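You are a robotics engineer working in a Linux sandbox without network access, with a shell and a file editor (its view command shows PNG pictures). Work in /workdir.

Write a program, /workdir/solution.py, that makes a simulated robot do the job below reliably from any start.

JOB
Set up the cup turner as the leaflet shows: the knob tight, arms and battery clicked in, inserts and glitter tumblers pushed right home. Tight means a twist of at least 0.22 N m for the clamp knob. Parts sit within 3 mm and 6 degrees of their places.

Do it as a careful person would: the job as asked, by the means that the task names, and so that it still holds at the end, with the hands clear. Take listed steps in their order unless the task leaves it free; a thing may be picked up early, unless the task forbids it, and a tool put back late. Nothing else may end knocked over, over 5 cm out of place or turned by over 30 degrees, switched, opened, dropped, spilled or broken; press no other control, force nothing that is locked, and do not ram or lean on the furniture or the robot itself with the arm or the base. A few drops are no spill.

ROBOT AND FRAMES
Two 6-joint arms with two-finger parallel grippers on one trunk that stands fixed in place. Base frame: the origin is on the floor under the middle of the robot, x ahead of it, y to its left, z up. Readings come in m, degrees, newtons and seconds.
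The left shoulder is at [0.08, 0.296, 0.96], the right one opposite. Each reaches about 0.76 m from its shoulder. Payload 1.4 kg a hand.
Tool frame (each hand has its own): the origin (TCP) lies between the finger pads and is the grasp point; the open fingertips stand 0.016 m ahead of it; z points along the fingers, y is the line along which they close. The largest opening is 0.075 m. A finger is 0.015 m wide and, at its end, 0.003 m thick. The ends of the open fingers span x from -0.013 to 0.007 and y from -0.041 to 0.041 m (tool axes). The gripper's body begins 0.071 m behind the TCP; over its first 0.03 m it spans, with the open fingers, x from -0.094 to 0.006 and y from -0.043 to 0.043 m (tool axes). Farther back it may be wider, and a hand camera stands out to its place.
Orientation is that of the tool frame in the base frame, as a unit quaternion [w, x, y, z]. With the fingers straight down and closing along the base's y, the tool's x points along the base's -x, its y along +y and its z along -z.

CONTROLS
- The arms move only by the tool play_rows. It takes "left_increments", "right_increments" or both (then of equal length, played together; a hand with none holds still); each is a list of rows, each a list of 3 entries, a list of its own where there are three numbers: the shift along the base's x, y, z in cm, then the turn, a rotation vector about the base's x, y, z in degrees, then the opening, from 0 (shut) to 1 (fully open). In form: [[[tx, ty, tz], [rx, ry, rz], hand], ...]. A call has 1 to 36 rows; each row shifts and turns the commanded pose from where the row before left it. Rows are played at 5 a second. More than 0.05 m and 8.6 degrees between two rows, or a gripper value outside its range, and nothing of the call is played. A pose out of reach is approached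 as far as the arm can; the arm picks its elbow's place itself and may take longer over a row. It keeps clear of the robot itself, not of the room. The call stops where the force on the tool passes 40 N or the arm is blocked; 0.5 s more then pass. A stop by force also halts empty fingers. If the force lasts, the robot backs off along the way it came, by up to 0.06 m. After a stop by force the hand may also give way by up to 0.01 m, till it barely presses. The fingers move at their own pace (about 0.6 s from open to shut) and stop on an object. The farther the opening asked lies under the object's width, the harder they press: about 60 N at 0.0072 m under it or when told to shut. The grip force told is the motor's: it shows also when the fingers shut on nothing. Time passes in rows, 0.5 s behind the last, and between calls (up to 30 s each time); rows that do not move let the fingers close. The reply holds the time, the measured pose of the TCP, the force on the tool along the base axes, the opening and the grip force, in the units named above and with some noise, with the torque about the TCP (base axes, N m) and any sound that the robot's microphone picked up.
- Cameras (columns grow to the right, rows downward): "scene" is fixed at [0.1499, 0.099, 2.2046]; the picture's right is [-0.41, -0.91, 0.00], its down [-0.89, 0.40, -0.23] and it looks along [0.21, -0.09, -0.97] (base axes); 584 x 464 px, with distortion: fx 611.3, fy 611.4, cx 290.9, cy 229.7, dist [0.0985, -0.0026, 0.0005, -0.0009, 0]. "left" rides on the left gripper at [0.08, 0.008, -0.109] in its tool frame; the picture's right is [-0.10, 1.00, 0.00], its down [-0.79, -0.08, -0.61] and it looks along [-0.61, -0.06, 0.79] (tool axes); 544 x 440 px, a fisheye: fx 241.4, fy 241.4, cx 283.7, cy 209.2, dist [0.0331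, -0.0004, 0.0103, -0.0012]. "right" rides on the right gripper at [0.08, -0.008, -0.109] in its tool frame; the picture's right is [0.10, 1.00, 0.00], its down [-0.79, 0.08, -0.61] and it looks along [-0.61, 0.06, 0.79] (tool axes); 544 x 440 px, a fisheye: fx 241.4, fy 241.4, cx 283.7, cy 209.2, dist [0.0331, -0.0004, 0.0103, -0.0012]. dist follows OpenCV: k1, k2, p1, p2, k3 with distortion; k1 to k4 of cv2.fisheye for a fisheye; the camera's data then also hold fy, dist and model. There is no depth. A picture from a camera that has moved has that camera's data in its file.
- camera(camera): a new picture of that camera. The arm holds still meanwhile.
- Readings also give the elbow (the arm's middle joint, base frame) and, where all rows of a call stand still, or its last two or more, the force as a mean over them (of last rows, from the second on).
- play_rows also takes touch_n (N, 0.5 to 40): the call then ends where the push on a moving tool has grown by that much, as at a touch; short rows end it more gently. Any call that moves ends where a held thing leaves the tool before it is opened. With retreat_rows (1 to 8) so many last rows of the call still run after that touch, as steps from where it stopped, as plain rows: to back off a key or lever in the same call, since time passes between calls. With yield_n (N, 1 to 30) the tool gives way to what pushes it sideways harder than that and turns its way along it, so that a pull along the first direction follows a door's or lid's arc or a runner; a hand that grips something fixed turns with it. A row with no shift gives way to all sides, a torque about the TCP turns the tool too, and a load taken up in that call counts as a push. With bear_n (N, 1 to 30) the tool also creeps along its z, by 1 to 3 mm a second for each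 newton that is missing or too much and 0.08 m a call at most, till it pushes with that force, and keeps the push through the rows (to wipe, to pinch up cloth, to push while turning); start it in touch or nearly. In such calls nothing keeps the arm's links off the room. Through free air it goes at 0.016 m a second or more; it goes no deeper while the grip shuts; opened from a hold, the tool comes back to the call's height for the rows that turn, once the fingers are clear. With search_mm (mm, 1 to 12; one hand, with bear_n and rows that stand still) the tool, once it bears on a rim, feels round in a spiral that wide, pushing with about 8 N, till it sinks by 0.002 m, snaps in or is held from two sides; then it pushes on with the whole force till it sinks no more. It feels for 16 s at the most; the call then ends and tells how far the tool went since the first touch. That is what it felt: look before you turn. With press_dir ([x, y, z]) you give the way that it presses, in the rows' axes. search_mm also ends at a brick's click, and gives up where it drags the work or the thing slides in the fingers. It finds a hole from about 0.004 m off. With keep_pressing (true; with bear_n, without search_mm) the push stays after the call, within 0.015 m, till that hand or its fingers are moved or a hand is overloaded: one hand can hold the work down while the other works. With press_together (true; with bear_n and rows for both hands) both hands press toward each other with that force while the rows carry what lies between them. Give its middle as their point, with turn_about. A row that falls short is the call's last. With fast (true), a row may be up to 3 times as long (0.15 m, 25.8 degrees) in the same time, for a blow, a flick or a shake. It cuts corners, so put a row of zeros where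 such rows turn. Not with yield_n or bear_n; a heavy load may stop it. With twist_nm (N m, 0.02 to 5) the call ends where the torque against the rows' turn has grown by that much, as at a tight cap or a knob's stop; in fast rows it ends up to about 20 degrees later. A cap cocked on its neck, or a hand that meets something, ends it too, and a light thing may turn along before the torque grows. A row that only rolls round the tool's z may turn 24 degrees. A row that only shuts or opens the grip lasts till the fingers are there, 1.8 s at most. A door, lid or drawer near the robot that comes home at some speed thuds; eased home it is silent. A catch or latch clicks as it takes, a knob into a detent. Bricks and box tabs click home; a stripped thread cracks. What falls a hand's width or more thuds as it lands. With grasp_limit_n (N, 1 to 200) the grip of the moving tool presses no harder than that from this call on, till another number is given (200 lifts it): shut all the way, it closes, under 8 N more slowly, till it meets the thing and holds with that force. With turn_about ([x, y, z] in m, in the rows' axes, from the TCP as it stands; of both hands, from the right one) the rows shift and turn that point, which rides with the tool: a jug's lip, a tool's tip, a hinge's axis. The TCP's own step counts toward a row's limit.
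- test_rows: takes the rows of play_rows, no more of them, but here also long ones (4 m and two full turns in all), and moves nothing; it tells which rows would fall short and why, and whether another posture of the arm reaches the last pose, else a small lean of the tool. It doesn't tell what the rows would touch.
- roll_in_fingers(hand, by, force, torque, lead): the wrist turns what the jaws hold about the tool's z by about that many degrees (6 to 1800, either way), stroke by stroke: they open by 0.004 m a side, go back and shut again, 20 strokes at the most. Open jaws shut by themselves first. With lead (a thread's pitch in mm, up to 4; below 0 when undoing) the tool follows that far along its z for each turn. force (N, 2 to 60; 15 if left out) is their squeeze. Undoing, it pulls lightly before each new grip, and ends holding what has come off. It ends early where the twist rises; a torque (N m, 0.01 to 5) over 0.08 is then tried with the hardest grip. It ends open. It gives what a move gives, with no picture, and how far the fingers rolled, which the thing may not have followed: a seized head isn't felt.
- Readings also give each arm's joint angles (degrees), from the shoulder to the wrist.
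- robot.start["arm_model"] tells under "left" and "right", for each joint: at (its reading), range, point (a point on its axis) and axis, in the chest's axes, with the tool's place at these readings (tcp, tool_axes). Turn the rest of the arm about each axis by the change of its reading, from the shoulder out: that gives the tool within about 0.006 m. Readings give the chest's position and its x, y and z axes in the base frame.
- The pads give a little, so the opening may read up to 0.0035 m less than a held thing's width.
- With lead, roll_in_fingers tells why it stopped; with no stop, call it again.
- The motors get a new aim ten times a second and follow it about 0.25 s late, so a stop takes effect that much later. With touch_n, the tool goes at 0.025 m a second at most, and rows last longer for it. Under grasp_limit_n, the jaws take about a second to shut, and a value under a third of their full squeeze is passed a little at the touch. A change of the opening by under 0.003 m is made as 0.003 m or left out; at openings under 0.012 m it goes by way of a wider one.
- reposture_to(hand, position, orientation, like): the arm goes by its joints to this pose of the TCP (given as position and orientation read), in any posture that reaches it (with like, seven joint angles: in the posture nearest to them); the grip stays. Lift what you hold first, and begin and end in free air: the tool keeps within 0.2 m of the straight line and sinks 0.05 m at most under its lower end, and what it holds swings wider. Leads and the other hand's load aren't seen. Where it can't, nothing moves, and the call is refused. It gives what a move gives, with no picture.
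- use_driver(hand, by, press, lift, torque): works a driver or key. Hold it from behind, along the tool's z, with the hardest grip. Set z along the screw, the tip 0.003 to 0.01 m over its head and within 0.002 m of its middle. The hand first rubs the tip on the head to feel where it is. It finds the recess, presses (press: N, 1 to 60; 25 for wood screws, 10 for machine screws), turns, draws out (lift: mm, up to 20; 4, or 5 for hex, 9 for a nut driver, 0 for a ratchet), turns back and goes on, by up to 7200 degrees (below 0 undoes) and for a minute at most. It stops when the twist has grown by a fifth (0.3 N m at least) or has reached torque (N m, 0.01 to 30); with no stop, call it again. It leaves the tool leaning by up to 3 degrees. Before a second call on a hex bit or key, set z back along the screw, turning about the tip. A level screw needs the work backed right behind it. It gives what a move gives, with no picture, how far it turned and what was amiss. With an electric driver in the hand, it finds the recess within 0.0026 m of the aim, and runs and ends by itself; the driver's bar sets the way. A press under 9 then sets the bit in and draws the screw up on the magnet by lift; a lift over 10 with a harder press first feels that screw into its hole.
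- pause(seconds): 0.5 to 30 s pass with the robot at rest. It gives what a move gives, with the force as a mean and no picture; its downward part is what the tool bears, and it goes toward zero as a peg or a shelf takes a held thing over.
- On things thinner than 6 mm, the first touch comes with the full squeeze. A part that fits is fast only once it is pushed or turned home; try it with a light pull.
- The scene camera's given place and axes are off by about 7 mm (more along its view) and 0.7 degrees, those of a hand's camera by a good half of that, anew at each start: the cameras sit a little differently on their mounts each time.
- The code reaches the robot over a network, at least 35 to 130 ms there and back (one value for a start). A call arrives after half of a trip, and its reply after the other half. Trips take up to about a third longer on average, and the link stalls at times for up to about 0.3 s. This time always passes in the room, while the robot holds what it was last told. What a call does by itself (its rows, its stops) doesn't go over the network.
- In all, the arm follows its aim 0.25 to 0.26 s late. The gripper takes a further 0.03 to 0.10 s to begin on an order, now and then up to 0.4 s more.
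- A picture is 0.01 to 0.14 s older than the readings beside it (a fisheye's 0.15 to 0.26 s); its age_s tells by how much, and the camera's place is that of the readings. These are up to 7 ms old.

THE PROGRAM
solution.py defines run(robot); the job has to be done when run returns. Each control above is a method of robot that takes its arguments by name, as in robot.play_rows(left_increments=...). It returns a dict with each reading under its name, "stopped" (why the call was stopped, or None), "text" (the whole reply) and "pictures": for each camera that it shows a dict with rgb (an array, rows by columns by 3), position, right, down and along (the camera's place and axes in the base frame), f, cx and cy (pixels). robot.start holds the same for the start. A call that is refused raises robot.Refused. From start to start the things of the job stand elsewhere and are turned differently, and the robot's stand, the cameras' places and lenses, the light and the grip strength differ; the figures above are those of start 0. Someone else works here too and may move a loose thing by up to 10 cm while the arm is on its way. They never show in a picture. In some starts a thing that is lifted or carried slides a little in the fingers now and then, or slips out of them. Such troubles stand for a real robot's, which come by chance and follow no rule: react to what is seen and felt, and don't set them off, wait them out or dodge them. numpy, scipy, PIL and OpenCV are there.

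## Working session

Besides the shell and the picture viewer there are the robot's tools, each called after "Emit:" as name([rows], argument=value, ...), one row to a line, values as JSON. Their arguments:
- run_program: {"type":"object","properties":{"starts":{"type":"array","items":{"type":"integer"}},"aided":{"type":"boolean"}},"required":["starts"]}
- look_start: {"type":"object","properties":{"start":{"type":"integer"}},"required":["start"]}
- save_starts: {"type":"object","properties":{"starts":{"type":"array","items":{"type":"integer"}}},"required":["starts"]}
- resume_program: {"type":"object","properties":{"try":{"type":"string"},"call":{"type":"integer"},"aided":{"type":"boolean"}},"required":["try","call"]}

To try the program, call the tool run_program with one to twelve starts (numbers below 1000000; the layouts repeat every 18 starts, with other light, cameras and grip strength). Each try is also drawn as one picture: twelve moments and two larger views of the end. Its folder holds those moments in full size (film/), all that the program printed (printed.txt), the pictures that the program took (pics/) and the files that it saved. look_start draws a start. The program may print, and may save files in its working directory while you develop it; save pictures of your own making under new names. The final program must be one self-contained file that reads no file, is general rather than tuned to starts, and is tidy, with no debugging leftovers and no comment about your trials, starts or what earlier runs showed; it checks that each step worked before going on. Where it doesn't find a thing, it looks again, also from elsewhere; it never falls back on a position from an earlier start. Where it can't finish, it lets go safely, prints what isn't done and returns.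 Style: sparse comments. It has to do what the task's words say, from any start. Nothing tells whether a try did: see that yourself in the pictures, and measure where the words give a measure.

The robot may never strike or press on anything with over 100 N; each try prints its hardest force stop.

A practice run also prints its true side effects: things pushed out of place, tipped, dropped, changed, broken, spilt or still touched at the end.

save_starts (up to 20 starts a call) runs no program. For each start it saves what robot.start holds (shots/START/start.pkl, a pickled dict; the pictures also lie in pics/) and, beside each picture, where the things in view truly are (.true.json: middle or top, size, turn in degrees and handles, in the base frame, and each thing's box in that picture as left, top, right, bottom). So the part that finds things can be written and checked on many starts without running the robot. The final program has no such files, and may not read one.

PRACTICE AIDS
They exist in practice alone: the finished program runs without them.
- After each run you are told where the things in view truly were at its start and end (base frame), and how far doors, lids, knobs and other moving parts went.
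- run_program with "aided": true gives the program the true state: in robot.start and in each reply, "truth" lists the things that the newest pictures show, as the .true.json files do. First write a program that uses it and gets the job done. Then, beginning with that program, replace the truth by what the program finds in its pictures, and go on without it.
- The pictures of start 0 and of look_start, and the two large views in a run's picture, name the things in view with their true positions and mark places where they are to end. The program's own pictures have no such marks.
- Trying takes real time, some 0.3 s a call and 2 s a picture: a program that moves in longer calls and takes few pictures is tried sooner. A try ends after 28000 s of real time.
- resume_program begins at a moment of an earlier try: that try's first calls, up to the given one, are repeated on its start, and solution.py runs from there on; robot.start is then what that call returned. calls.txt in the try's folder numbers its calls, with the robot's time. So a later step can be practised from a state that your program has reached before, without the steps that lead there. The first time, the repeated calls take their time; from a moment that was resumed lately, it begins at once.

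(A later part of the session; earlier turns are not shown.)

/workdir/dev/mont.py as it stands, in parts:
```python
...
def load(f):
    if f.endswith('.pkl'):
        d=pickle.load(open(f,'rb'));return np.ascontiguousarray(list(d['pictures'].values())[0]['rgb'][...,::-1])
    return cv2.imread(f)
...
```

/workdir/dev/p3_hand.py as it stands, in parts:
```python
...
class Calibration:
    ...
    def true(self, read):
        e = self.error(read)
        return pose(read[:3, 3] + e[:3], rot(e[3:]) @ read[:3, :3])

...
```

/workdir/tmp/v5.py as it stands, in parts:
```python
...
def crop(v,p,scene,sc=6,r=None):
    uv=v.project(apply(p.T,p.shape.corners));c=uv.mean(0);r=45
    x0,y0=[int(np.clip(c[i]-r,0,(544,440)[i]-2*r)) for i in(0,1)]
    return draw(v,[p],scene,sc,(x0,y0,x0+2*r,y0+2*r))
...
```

```bash
cd /workdir && python3 dev/show.py 28_189 0 720 0 | cut -c1-220 | head -90
```

```text
0 TRUTH start [432.0 80.0 748.0|0.0 0.0 -86.0] base [ 0. 0. 59.] y0 t0; motor [-143. 60. 31.] y85 t90; pan [-356. 30. 8.] y173 t0; insert [-251. -97. 30.] y85 t90; tumbler [313. -39. 35.] y85 t90; motor [208. 11. 31.] y1
25 SURVEY base 1.31 rest 0.64 rest 0.56 red 1.31 blue 1.24 insert 1.33 insert 1.26 pan 1.35 pan 1.30 motor 1.38 motor 1.33 battery 0.81 bar 1.47 arm 1.33 arm 1.31 knob 1.15
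25 PLAN motor 5.3 [('right', 't19/y14', '[-3.4 0.0 21.4|0.0 160.0 0.0]', (0.008), 0)]
38 GRIP motor 45.6 of 46.0 [-0.1 -0.8 0.5|-0.1 -0.2 0.1]
40 PUT motor [115.0 -200.0 31.0|0.0 0.0 16.4] t19/y14
51 DRAG left t29/y-86 29 [50.0 -10.0 0.0|0.0 0.1 0.0]
64 GRIP base 13.8 of 14.0 [-0.2 0.3 0.6|-0.1 0.2 -0.2]
71 DRAGGED [42.4 -11.0 -0.7|0.2 -0.2 -2.2]
71 PLAN motor 5.5 [('left', 't20/y-3', '[-3.4 0.0 21.4|0.0 160.0 0.0]', (0.008), 0)]
82 GRIP motor 45.6 of 46.0 [0.1 -1.0 -0.0|-0.1 0.1 0.2]
97 LINED left motor [-0.8 0.3 -0.8|0.1 0.0 0.0] t15/y-5
   push 2.0/0.7/9 2.5/3.1/7 3.5/4.9/7 3.7/7.7/8 4.5/9.7/9 O4.5/9.7 O4.3/10.0 O4.4/9.8
113 SLID left motor travel 5.2 offsets 2.2 0.3 2.5
116 SITS left motor 146 0.50 offsets 0.6 0.4 0.3 True False
116 HOME left motor
116 PLAN motor 5.6 [('right', 't30/y-3', '[-5.0 0.0 20.7|0.0 150.0 0.0]', (0.008), 0)]
129 GRIP motor 45.8 of 46.0 [-0.9 0.1 0.3|-0.1 0.2 0.1]
144 LINED right motor [-0.3 -0.7 -1.3|-0.2 0.1 -0.0] t24/y0
   push 2.4/1.3/1 5.9/1.7/3 6.7/4.2/5 7.3/6.7/9 8.2/9.1/11
157 SLID right motor travel 5.5 offsets 0.5 0.6 1.3
160 SITS right motor 147 0.47 offsets 1.6 1.1 0.9 True False
160 HOME right motor
160 PLAN bar 6.2 [('left', 't9/y86', '[0.0 -1.7 13.8|-122.0 -122.0 -10.7]', (0.008), 0)]
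173 GRIP bar 27.4 of 27.4 [0.2 -0.7 -1.6|0.1 0.1 0.1]
188 LINED clamp bar [0.3 0.4 0.2|-0.1 0.1 0.3] t12/y86
   push 1.9/1.6/2 4.6/2.5/4 7.5/3.4/6 9.5/4.9/9 10.4/7.2/10 11.0/9.7/11
196 SLID clamp bar travel 10.2 offsets 2.7 2.0 3.7
199 SITS clamp bar 128 0.85 offsets 0.9 0.1 0.3 True False
199 HOME clamp bar
199 PLAN knob 5.9 [('left', 't19/y-138', '[3.4 0.0 13.4|-0.0 -160.0 -0.0]', (0.008), 0)]
210 GRIP knob 33.0 of 29.4 [0.2 0.2 0.2|-0.0 0.2 -0.1]
225 LINED clamp knob [-1.0 0.0 1.1|-0.2 0.1 0.2] t7/y71
   push 1.3/1.9/7 1.9/4.4/8 2.6/6.8/10 3.6/8.9/11 O3.4/9.1 O3.2/9.2 O3.3/9.1
234 SLID clamp knob travel 17.1 offsets 17.8 3.4 0.8
235 TROUBLE clamp knob the clamp knob didn't go in
257 LINED clamp knob [-0.9 0.1 1.1|-0.2 0.2 -0.1] t7/y70
   push 0.9/2.2/7 1.3/4.9/11 2.5/6.8/7 3.2/9.2/14 O3.1/9.3 O3.0/9.4 O8.0/5.0 8.9/7.2/10 9.8/9.6/9
268 SLID clamp knob travel 17.1 offsets 10.3 5.8 1.5
269 TROUBLE clamp knob the clamp knob didn't go in
291 LINED clamp knob [-0.2 0.4 0.9|0.2 0.0 -0.1] t5/y69
   push 0.7/2.4/10 1.6/4.6/8 2.7/6.5/8 3.0/9.3/13 O2.9/9.4 O3.0/9.3 O7.6/5.1 9.5/6.3/12 9.8/9.1/11
302 SLID clamp knob travel 16.9 offsets 10.1 6.1 1.4
303 TROUBLE clamp knob the clamp knob didn't go in
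310 PUT knob [-145.0 480.0 2.5|0.0 0.0 136.4] t5/y103
321 PLAN knob 6.1 [('left', 't39/y-138', '[3.2 -5.6 11.7|-71.6 -124.0 -26.1]', (0.008), 0)]
326 PLAN knob 5.5 [('left', 't19/y-33', '[3.4 0.0 13.4|177.3 0.0 -31.3]', (0.008), 0)]
337 GRIP knob 32.8 of 29.4 [-0.6 -0.0 0.1|-0.1 -0.1 0.2]
352 LINED clamp knob [0.8 0.1 -0.7|-0.0 -0.3 -0.1] t22/y-46
   push 1.5/1.5/7 5.4/0.8/2 7.1/2.2/3 7.9/4.4/5 8.6/6.7/9 9.1/9.2/10 O8.9/9.4 O9.1/9.2 O9.0/9.3
363 SLID clamp knob travel 15.3 offsets 7.8 0.5 0.7
366 SITS clamp knob 76 0.74 offsets 4.9 0.4 0.5 True False
366 TURN left t29/y14 120
 stroke 0 w32.8 turned 120 Mz 0.05
 stroke 1 w32.8 turned 120 Mz 0.04
 stroke 2 w32.8 turned 120 Mz 0.12
 stroke 3 w32.8 turned 120 Mz 0.11
 stroke 4 w32.6 turned 120 Mz 0.08
 stroke 5 w32.6 turned 120 Mz 0.09
 stroke 6 w32.6 turned 121 Mz 0.01
 stroke 7 w32.6 turned 120 Mz 0.10
 stroke 8 w32.6 turned 119 Mz 0.10
 stroke 9 w32.6 turned 120 Mz 0.00
 stroke 10 w32.6 turned 120 Mz 0.08
 stroke 11 w32.6 turned 119 Mz -0.06
 stroke 12 w32.5 turned 119 Mz 0.03
 stroke 13 w32.3 turned 120 Mz 0.04
 stroke 14 w32.3 turned 119 Mz 0.04
 stroke 15 w32.2 turned 119 Mz 0.03
 stroke 16 w32.0 turned 119 Mz 0.06
 stroke 17 w31.8 turned 119 Mz 0.13
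 #468 t781 play l 18 {'twist_nm': 0.2} [499.5 47.6 875.4] F [-3. 2.9 0. ] w31.7 g58 stopped in row 9 (left hand): the torque grew by the amount asked
 stroke 18 w28.6 turned 80 Mz 0.47 0.25 0.28 0.31 0.27 0.15 0.11 -0.05 0.18 0.35 0.39 0.43
483 SITS clamp knob 78 0.72 offsets -0.9 0.1 1.0 True True
483 HOME clamp knob
483 PLAN pan 5.3 [('left', 't19/y-3', '[-3.4 0.0 11.4|0.0 160.0 0.0]', (0.008), 0)]
494 GRIP pan 57.3 of 58.0 [0.2 -0.4 -0.4|-0.3 -0.0 0.1]
496 PUT pan [35.0 480.0 0.5|0.0 0.0 31.4] t19/y29
507 PLAN pan 5.3 [('left', 't19/y-3', '[-3.4 0.0 11.4|0.0 160.0 0.0]', (0.008), 0)]
518 GRIP pan 57.1 of 58.0 [-0.9 0.2 0.0|0.0 -0.1 -0.0]
520 PUT pan [35.0 480.0 0.5|0.0 0.0 31.4] t20/y30
531 PLAN pan 5.3 [('left', 't19/y-3', '[-3.4 0.0 11.4|0.0 160.0 0.0]', (0.008), 0)]
542 GRIP pan 57.3 of 58.0 [-0.1 -0.3 -0.5|-0.2 -0.3 0.2]
544 PUT pan [35.0 480.0 0.5|0.0 0.0 31.4] t19/y29
555 PLAN pan 5.3 [('left', 't19/y-3', '[-3.4 0.0 11.4|0.0 160.0 0.0]', (0.008), 0)]
566 GRIP pan 57.1 of 58.0 [-1.0 0.4 0.3|0.2 -0.1 -0.1]
568 PUT pan [35.0 480.0 0.5|0.0 0.0 31.4] t20/y30
579 PLAN pan 5.3 [('left', 't19/y-3', '[-3.4 0.0 11.4|0.0 160.0 0.0]', (0.008), 0)]
590 GRIP pan 57.1 of 58.0 [-0.1 0.2 -0.2|0.0 0.3 0.1]
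592 PUT pan [35.0 480.0 0.5|0.0 0.0 31.4] t19/y30
603 PLAN pan 5.3 [('left', 't19/y-3', '[-3.4 0.0 11.4|0.0 160.0 0.0]', (0.008), 0)]
```

```bash
cd /workdir && python3 dev/show.py 28_189 199 236 1 | cut -c1-200; ls runs/028_start189/v02[0-3]*; cat dev/mont.py; cat > dev/crop.py <<'E'
# crop.py out.png RUN_START x0 y0 x1 y1 scale cols n n n   (overlay coords, 1088x880)
import sys,cv2,numpy as np
r,s=sys.argv[2].split('_');x0,y0,x1,y1=map(int,sys.argv[3:7]);sc=float(sys.argv[7]);cols=int(sys.argv[8]);ims=[]
for n in sys.argv[9:]:
    im=cv2.imread('runs/%03d_start%s/v%04d.jpg'%(int(r),s,int(n)))[y0:y1,x0:x1];im=cv2.resize(im,None,fx=sc,fy=sc,interpolation=cv2.INTER_AREA if sc<1 else cv2.INTER_CUBIC)
    cv2.putText(im,n,(4,18),0,.6,(0,255,255),2);ims.append(im)
while len(ims)%cols:ims.append(ims[0]*0)
cv2.imwrite(sys.argv[1],np.vstack([np.hstack(ims[i:i+cols]) for i in range(0,len(ims),cols)]))
E
```

```text
 look #199 left q0.71 corr [-0.1 -0.2 0.3|0.1 0.0 0.0]
 sought base q0.72 moved [-0.2 -1.2 0.0|-0.0 0.0 -0.1] err [-5.6 -2.4 1.7] y-94.0 t0
 sought bar q0.85 moved [-0.0 1.3 -2.6|0.1 0.1 -0.4] true(base) [61.7 20.4 99. ] err [ 0.8 -0.4 0.9] t0
199 SITS clamp bar 128 0.85 offsets 0.9 0.1 0.3 True False
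199 HOME clamp bar
199 PLAN knob 5.9 [('left', 't19/y-138', '[3.4 0.0 13.4|-0.0 -160.0 -0.0]', (0.008), 0)]
 look #202 left q0.58 corr [-0.4 0.8 0.1|-0.1 -0.1 0.1]
 sought knob q0.57 moved [-1.2 1.2 0.4|0.0 -0.1 1.5] err [-6.5 -0.7 -0.6] y101.0 t0
 relocate knob 1 stayed 1.23 found 1.18 [2.5 -0.3 3.8|-1.7 -166.5 -3.2]
 look #206 left q0.57 corr [-0.0 -0.2 0.8|-0.1 0.0 0.1]
 sought knob q0.51 moved [-0.1 0.0 0.3|0.1 -0.2 0.2] err [-6.7 -0.8 0.3] y101.0 t0
210 GRIP knob 33.0 of 29.4 [0.2 0.2 0.2|-0.0 0.2 -0.1]
 look #212 left q0.61 corr [-0.6 0.3 1.1|0.0 0.1 -0.1]
 held q0.16 moved [-2.8 1.7 3.0|10.7 9.4 -0.2] err [-10. -1.4 1.6] y102.0 t1
 look #215 left q0.70 corr [-0.1 1.0 -0.0|-0.1 0.0 0.1]
 sought base q0.70 moved [0.2 0.2 -0.0|-0.0 0.0 -0.2] err [-5.5 -1.7 1.6] y-94.0 t0
 held q0.27 moved [-0.0 0.0 0.0|0.2 0.4 -0.1] true(base) [ 64.5 23.6 172. ] err [-3.6 -4.6 0.8] t11
 look #217 left q0.71 corr [-0.0 0.1 -0.0|-0.0 -0.0 -0.0]
 sought base q0.71 moved [-0.2 -0.1 -0.0|-0.0 -0.0 -0.0] err [-5.7 -1.8 1.6] y-94.0 t0
 held q0.30 moved [0.0 -0.2 -0.1|0.1 0.8 0.7] true(base) [ 65.4 24.6 149. ] err [-2.6 -5.4 1.4] t12
 look #221 left q0.69 corr [-0.3 -0.3 -0.3|0.0 -0.0 -0.0]
 sought base q0.70 moved [-0.2 -0.3 -0.0|-0.0 -0.0 -0.0] err [-5.9 -2.1 1.5] y-94.0 t0
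 held q0.28 moved [0.2 0.1 -0.1|-0.2 -0.4 -1.1] true(base) [ 64.4 25.6 134. ] err [-2.1 -4.8 2.2] t12
225 LINED clamp knob [-1.0 0.0 1.1|-0.2 0.1 0.2] t7/y71
   push 1.3/1.9/7 1.9/4.4/8 2.6/6.8/10 3.6/8.9/11 O3.4/9.1 O3.2/9.2 O3.3/9.1
 look #234 left q0.70 corr [0.5 0.4 -0.0|-0.0 0.2 -0.0]
 sought base q0.69 moved [0.2 0.8 -0.1|-0.0 -0.0 0.1] err [-5.7 -1.3 1.4] y-94.0 t0
 held q0.32 moved [-0.4 0.0 0.2|-0.3 0.3 0.8] true(base) [ 64.6 22.6 130. ] err [-2.4 -6. 2.1] t11
234 SLID clamp knob travel 17.1 offsets 17.8 3.4 0.8
235 TROUBLE clamp knob the clamp knob didn't go in
runs/028_start189/v0202.jpg
runs/028_start189/v0206.jpg
runs/028_start189/v0212.jpg
runs/028_start189/v0215.jpg
runs/028_start189/v0217.jpg
runs/028_start189/v0221.jpg
runs/028_start189/v0234.jpg
import sys,cv2,numpy as np,pickle
def load(f):
    if f.endswith('.pkl'):
        d=pickle.load(open(f,'rb'));return np.ascontiguousarray(list(d['pictures'].values())[0]['rgb'][...,::-1])
    return cv2.imread(f)
def mont(ims,cols,out,sc=1,labels=None):
    ims=[cv2.resize(i,None,fx=sc,fy=sc,interpolation=cv2.INTER_CUBIC if sc>=1 else cv2.INTER_AREA) for i in ims]
    H=max(i.shape[0] for i in ims);W=max(i.shape[1] for i in ims)
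    rows=-(-len(ims)//cols);g=np.zeros((rows*H,cols*W,3),np.uint8)
    for k,i in enumerate(ims):
        g[k//cols*H:k//cols*H+i.shape[0],k%cols*W:k%cols*W+i.shape[1]]=i
        if labels:cv2.putText(g,labels[k],(k%cols*W+3,k//cols*H+14),0,0.5,(0,255,255),1)
    cv2.imwrite(out,g)
if __name__=='__main__':
    out,cols,sc=sys.argv[1],int(sys.argv[2]),float(sys.argv[3])
    mont([load(f) for f in sys.argv[4:]],cols,out,sc,[f.split('/')[-1] for f in sys.argv[4:]])
```

```bash
cd /workdir && python3 dev/crop.py tmp/a.png 28_189 370 270 670 570 1.5 3 202 206 212 217 221 366; ls runs/028_start189/pics | head -5; ls runs/028_start189/pics | wc -l
```

```text
000_left.json
000_left.png
000_right.json
000_right.png
000_scene.json
1474
```

View /workdir/tmp/a.png

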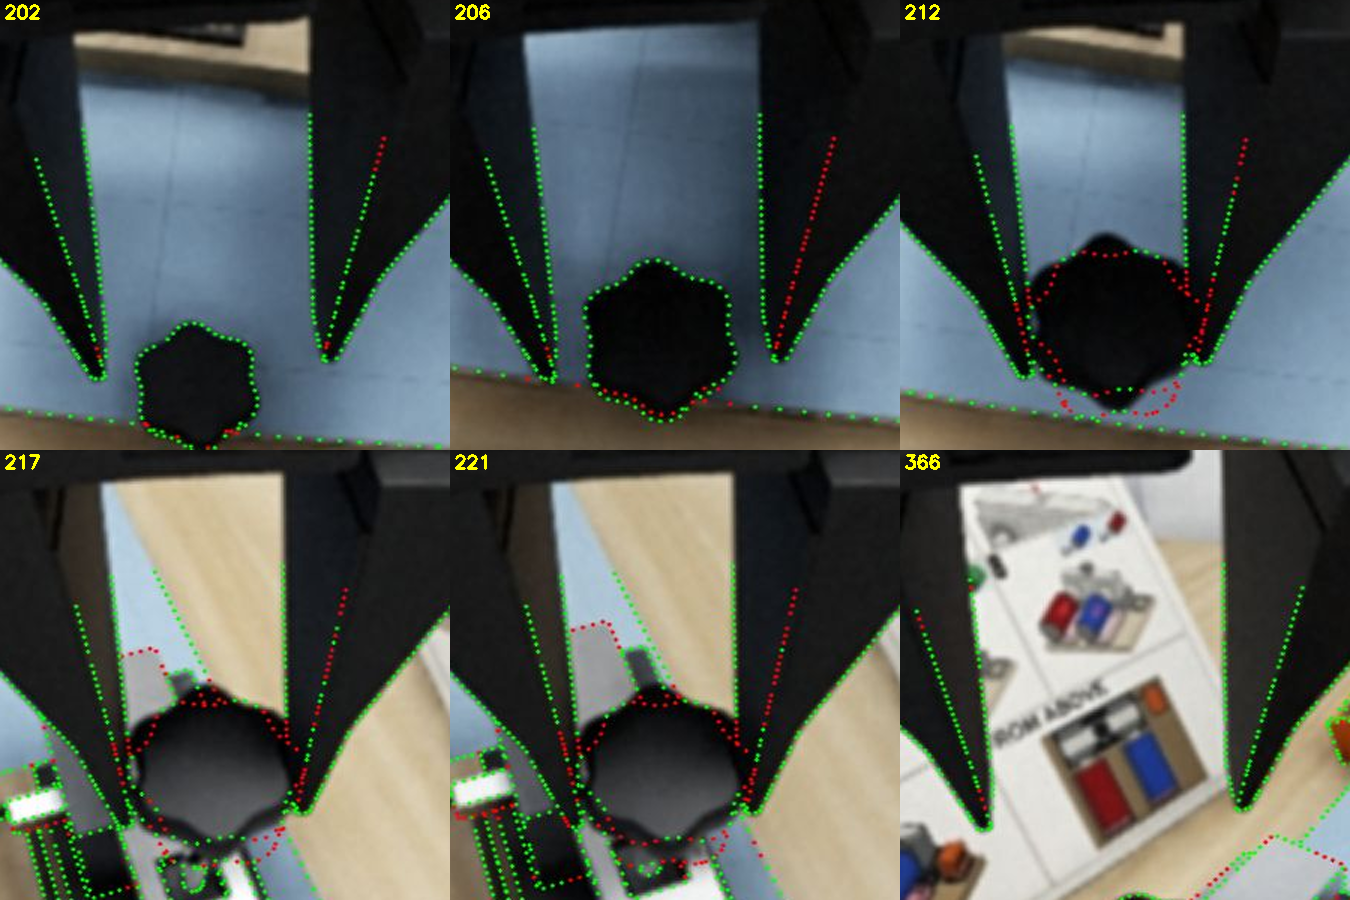

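```bash
cd /workdir && python3 - <<'E'
import json
for i in (0,3,5,6,8,9):
    for c in ('scene','left','right'):
        t=[t for t in json.load(open(f'shots/{i}/pics/000_{c}.true.json'))['things'] if 'knob' in t['name']]
        if t:print(i,t[0]);break
E
python3 dev/show.py 28_195 222 262 1 | cut -c1-200; python3 dev/show.py 28_195 124 127 3 | cut -c1-200;  grep -h "test #" runs/028_start180/log.txt | tail -3; python3 dev/show.py 28_180 25 165 0 | cut -c1-200
```

```text
0 {'name': 'clamp knob', 'centre': [0.314, -0.011, 0.755], 'size': [0.034, 0.029, 0.021], 'yaw': 86.0, 'tilt': 90, 'foot_top_z': [0.733, 0.777], 'box': [295, 288, 309, 300]}
3 {'name': 'clamp knob', 'centre': [0.322, -0.132, 0.755], 'size': [0.034, 0.029, 0.021], 'yaw': 82.0, 'tilt': 90, 'foot_top_z': [0.733, 0.777], 'box': [376, 226, 391, 240]}
5 {'name': 'clamp knob', 'centre': [0.21, -0.077, 0.755], 'size': [0.034, 0.029, 0.021], 'yaw': 76.0, 'tilt': 90, 'foot_top_z': [0.733, 0.777], 'box': [380, 285, 396, 299]}
6 {'name': 'clamp knob', 'centre': [0.264, -0.052, 0.755], 'size': [0.034, 0.029, 0.021], 'yaw': -90.0, 'tilt': 90, 'foot_top_z': [0.733, 0.777], 'box': [277, 285, 290, 298]}
8 {'name': 'clamp knob', 'centre': [0.22, -0.065, 0.754], 'size': [0.034, 0.029, 0.021], 'yaw': -126.0, 'tilt': 58, 'foot_top_z': [0.729, 0.778], 'box': [292, 251, 303, 260]}
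9 {'name': 'clamp knob', 'centre': [0.235, -0.017, 0.758], 'size': [0.034, 0.029, 0.021], 'yaw': 101.0, 'tilt': 0, 'foot_top_z': [0.748, 0.769], 'box': [364, 199, 385, 217]}
 look #224 left q0.65 corr [0.1 -0.1 0.1|0.0 0.0 -0.0]
 sought base q0.68 moved [0.1 0.3 0.1|-0.0 -0.0 0.0] err [1.4 4.6 1.9] y-89.0 t0
 relocate base 1 stayed 1.35 found 1.37 [0.7 -1.1 -1.2|-0.2 -0.2 0.1]
224 PUT motor [75.0 -480.0 23.0|0.0 0.0 -1.9] t29/y0
 look #227 right q0.57 corr [0.0 -0.5 1.0|0.0 -0.2 0.1]
 held q0.46 moved [-0.6 -0.3 0.6|0.2 -0.3 -0.8] err [5.4 3.5 1.6] y-91.0 t89
 look #235 right q0.50 corr [0.6 0.1 0.5|-0.0 -0.0 -0.0] motor:174/0.38
 sought motor q0.38 moved [3.7 0.2 0.4|-0.2 -0.3 0.1] err [6.2 2.5 0.3] y-90.0 t90
 relocate motor 1 stayed 0.57 found 0.57 [0.3 0.3 -0.3|0.1 0.0 0.6]
 look #241 right q0.65 corr [-0.1 0.2 0.1|-0.0 -0.0 0.0]
 relocate motor 2 stayed 0.72 found 0.72 [0.4 0.2 -0.4|0.1 0.1 0.4]
 look #245 right q0.56 corr [-0.2 -0.6 0.4|0.1 0.0 0.0] pan:240/0.43
 relocate motor 3 stayed 0.73 found 0.68 [-0.2 0.4 0.2|-0.1 0.9 0.6]
245 PLAN motor 9.6 [('right', 't29/y1', '[-5.0 0.0 20.7|0.0 150.0 0.0]', (0.008), 0)]
 look #248 right q0.50 corr [0.2 0.6 0.1|-0.2 -0.1 -0.0] motor:175/0.38
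 sought motor q0.38 moved [-0.9 -2.1 0.4|-0.7 0.4 -0.7] err [5.4 2.5 0.3] y-90.0 t90
 relocate motor 1 stayed 0.62 found 0.64 [0.0 -0.1 -0.4|-0.2 0.6 -0.2]
 look #252 right q0.65 corr [-0.3 0.1 -0.1|-0.0 -0.0 0.1]
 relocate motor 2 stayed 0.76 found 0.75 [0.7 0.2 -0.6|-0.2 0.4 0.2]
252 PLAN motor 9.6 [('right', 't29/y1', '[-5.0 0.0 20.7|0.0 150.0 0.0]', (0.008), 0)]
 look #255 right q0.52 corr [-0.1 0.7 0.2|-0.2 -0.1 0.0] motor:174/0.38
 sought motor q0.38 moved [-0.9 -0.6 0.4|0.2 -0.2 -0.6] err [5.6 2.4 0.1] y-90.0 t90
 relocate motor 1 stayed 0.60 found 0.54 [11.2 -2.3 0.1|56.8 -73.1 -42.6]
 look #259 right q0.66 corr [-0.2 -0.6 0.1|0.1 -0.0 -0.0]
 relocate motor 2 stayed 0.75 found 0.75 [0.5 0.2 -0.2|0.1 0.2 0.1]
259 PLAN motor 9.6 [('right', 't29/y1', '[-5.0 0.0 20.7|0.0 150.0 0.0]', (0.008), 0)]
 look #262 right q0.51 corr [-0.2 0.5 0.0|-0.2 -0.1 0.0] motor:173/0.37
 sought motor q0.37 moved [-1.1 -0.4 0.3|-0.0 -0.2 -0.1] err [5.3 2.4 0.4] y-90.0 t90
 relocate motor 1 stayed 0.64 found 0.74 [16.3 1.4 -0.7|48.7 -81.3 -56.4]
 #124 t188 play r 1 [ 489. -117.3 795.6] F [-1.5 -1.5 1.3] M [0.02, -0.03, 0.0] w45.6 g57
124 GRIP motor 45.6 of 46.0 [-0.2 -0.3 0.2|-0.2 -0.1 -0.0]
 #125 t189 play r 5 [ 487.4 -117.9 841.9] F [ 6. 1.1 -3.5] M [0.05, -0.03, 0.01] w45.6 g57
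 look #126 right q0.62 corr [0.5 0.7 0.9|-0.1 0.1 0.0] board:125/0.80 base:306/0.68 rest:33/0.67 red:38/0.57 motor:33/0.69 battery:60/0.45 bar:98/0.31 arm:137/0.51 knob:70/0.71 cpu0.6
 held q0.58 moved [0.8 0.4 0.5|0.1 -0.3 0.6] true(base) [ 50.1 -168.9 76. ] err [-3.2 0.1 1.4] t90
 test #127 (row 34: the arm can't take that pose from this posture; short by 0.01
127 TROUBLE right motor no free way for the right hand
  test #357 (row 34: the arm can't take that pose from this posture; short by 0.02
  test #383 (row 34: the arm can't take that pose from this posture; short by 0.02
  test #403 (row 34: the arm can't take that pose from this posture; short by 0.02
25 SURVEY base 1.42 rest 0.63 rest 0.44 red 1.20 blue 1.31 insert 1.39 insert 1.21 pan 1.28 pan 1.23 motor 1.22 motor 1.04 battery 0.55 bar 1.53 arm 1.27 arm 1.24 knob 0.94
31 PLAN bar 5.5 [('left', 't10/y15', '[0.0 1.7 13.8|122.0 122.0 -10.7]', (0.008), 0)]
44 GRIP bar 27.2 of 27.4 [-1.0 2.6 -0.2|-0.4 -0.1 0.2]
46 PUT bar [-65.0 480.0 -3.0|0.0 0.0 103.1] t9/y14
57 DRAG left t29/y2 13 [-80.0 -10.0 0.0|0.0 0.1 -0.0]
68 GRIP base 13.8 of 14.0 [0.0 0.2 0.5|-0.1 0.1 -0.2]
75 DRAGGED [-67.1 -7.2 -0.7|0.1 0.0 1.3]
75 PLAN motor 5.6 [('left', 't29/y3', '[-5.0 0.0 20.7|0.0 150.0 0.0]', (0.008), 0)]
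86 GRIP motor 45.6 of 46.0 [0.5 -0.1 1.0|0.0 -0.1 -0.2]
101 LINED left motor [0.1 0.2 -0.9|-0.2 0.0 -0.0] t25/y0
   push 2.3/1.0/1 5.2/1.4/4 6.7/3.0/5 7.2/5.7/7 7.5/8.4/11
114 SLID left motor travel 6.8 offsets 0.9 0.6 1.1
117 SITS left motor 156 0.67 offsets -0.3 0.5 0.7 True False
117 HOME left motor
117 PLAN motor 12.5 [('right', 't30/y-60', '[0.0 5.0 32.7|110.4 110.4 -29.6]', (0.008), 0), ('right', 't39/y3', '[-6.4 0.0 19.7|0.0 140.0 0.0]', (0.008), 0)]
130 GRIP motor 49.6 of 49.6 [-0.6 -0.5 -0.4|0.3 -0.3 -0.2]
132 PUT motor [-5.0 -480.0 23.0|0.0 0.0 28.1] t28/y-59
143 PLAN motor 13.6 [('right', 't40/y-59', '[6.4 0.0 19.7|-0.0 -140.0 -0.0]', (0.008), 0), ('right', 't39/y3', '[-6.4 0.0 19.7|0.0 140.0 0.0]', (0.008), 0)]
146 PLAN motor 13.6 [('right', 't40/y-59', '[6.4 0.0 19.7|-0.0 -140.0 -0.0]', (0.008), 0), ('right', 't39/y3', '[-6.4 0.0 19.7|0.0 140.0 0.0]', (0.008), 0)]
149 PLAN motor 5.9 [('right', 't39/y3', '[-6.4 0.0 19.7|0.0 140.0 0.0]', (0.008), 0)]
160 GRIP motor 45.6 of 46.0 [-0.4 -0.2 0.0|-0.1 -0.1 0.1]
 test #163 (row 34: the arm can't take that pose from this posture; short by 0.02
```

```bash
cd /workdir && python3 - <<'E'
import json,glob,numpy as np
fs=sorted(glob.glob('runs/028_start189/pics/*left.json'))
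print([f.split('/')[-1] for f in fs if 200<=int(f.split('/')[-1].split('_')[0])<=215], len(fs), fs[30:34])
E
grep -n "camera" runs/028_start189/calls.txt | sed -n '46,60p'; ls runs/028_start189/pics | sed -n '90,125p' | tr '\n' ' '
```

```text
['202_left.json', '205_left.json', '207_left.json', '212_left.json'] 706 ['runs/028_start189/pics/1078_left.json', 'runs/028_start189/pics/1086_left.json', 'runs/028_start189/pics/1089_left.json', 'runs/028_start189/pics/1094_left.json']
212:212 297.4 s camera
215:215 301.1 s camera
217:217 303.4 s camera
221:221 306.7 s camera
234:234 325.1 s camera
242:242 337.2 s camera
247:247 348.8 s camera
249:249 351.2 s camera
253:253 354.7 s camera
268:268 375.2 s camera
276:276 387.6 s camera
281:281 399.2 s camera
283:283 401.6 s camera
287:287 405.0 s camera
302:302 425.1 s camera
1086_left.png 1089_left.json 1089_left.png 1094_left.json 1094_left.png 1100_left.json 1100_left.png 1103_left.json 1103_left.png 110_left.json 110_left.png 1111_left.json 1111_left.png 1114_left.json 1114_left.png 1118_left.json 1118_left.png 1124_left.json 1124_left.png 1127_left.json 1127_left.png 1135_left.json 1135_left.png 1142_right.json 1142_right.png 1147_left.json 1147_left.png 1151_left.json 1151_left.png 1157_left.json 1157_left.png 1160_left.json 1160_left.png 1169_left.json 1169_left.png 1172_left.json 
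```

```bash
cd /workdir && wc -l dev/*.py && cat dev/build.sh
```

```text
    40 dev/bundle.py
     8 dev/crop.py
    55 dev/dbg.py
    43 dev/dims.py
    36 dev/kin.py
    62 dev/lab.py
     4 dev/load.py
    16 dev/mont.py
   276 dev/p0_geom.py
   138 dev/p1_models.py
   212 dev/p2_view.py
   318 dev/p3_hand.py
   187 dev/p4a_world.py
   243 dev/p4c_find.py
   157 dev/p4d_survey.py
   189 dev/p5_grasp.py
    60 dev/p6a_seats.py
   138 dev/p6b_push.py
    60 dev/p6c_base.py
   413 dev/p7_job.py
    24 dev/show.py
    19 dev/truth.py
    39 dev/xlib.py
  2737 total
#!/bin/bash
# dev build with logging
cd /workdir; cat dev/p[0-7]*.py dev/lab.py "$@" > solution.py; python3 -m pyflakes solution.py 2>/dev/null | grep -v "imported but\|redefinition" ; python3 -m py_compile solution.py
```

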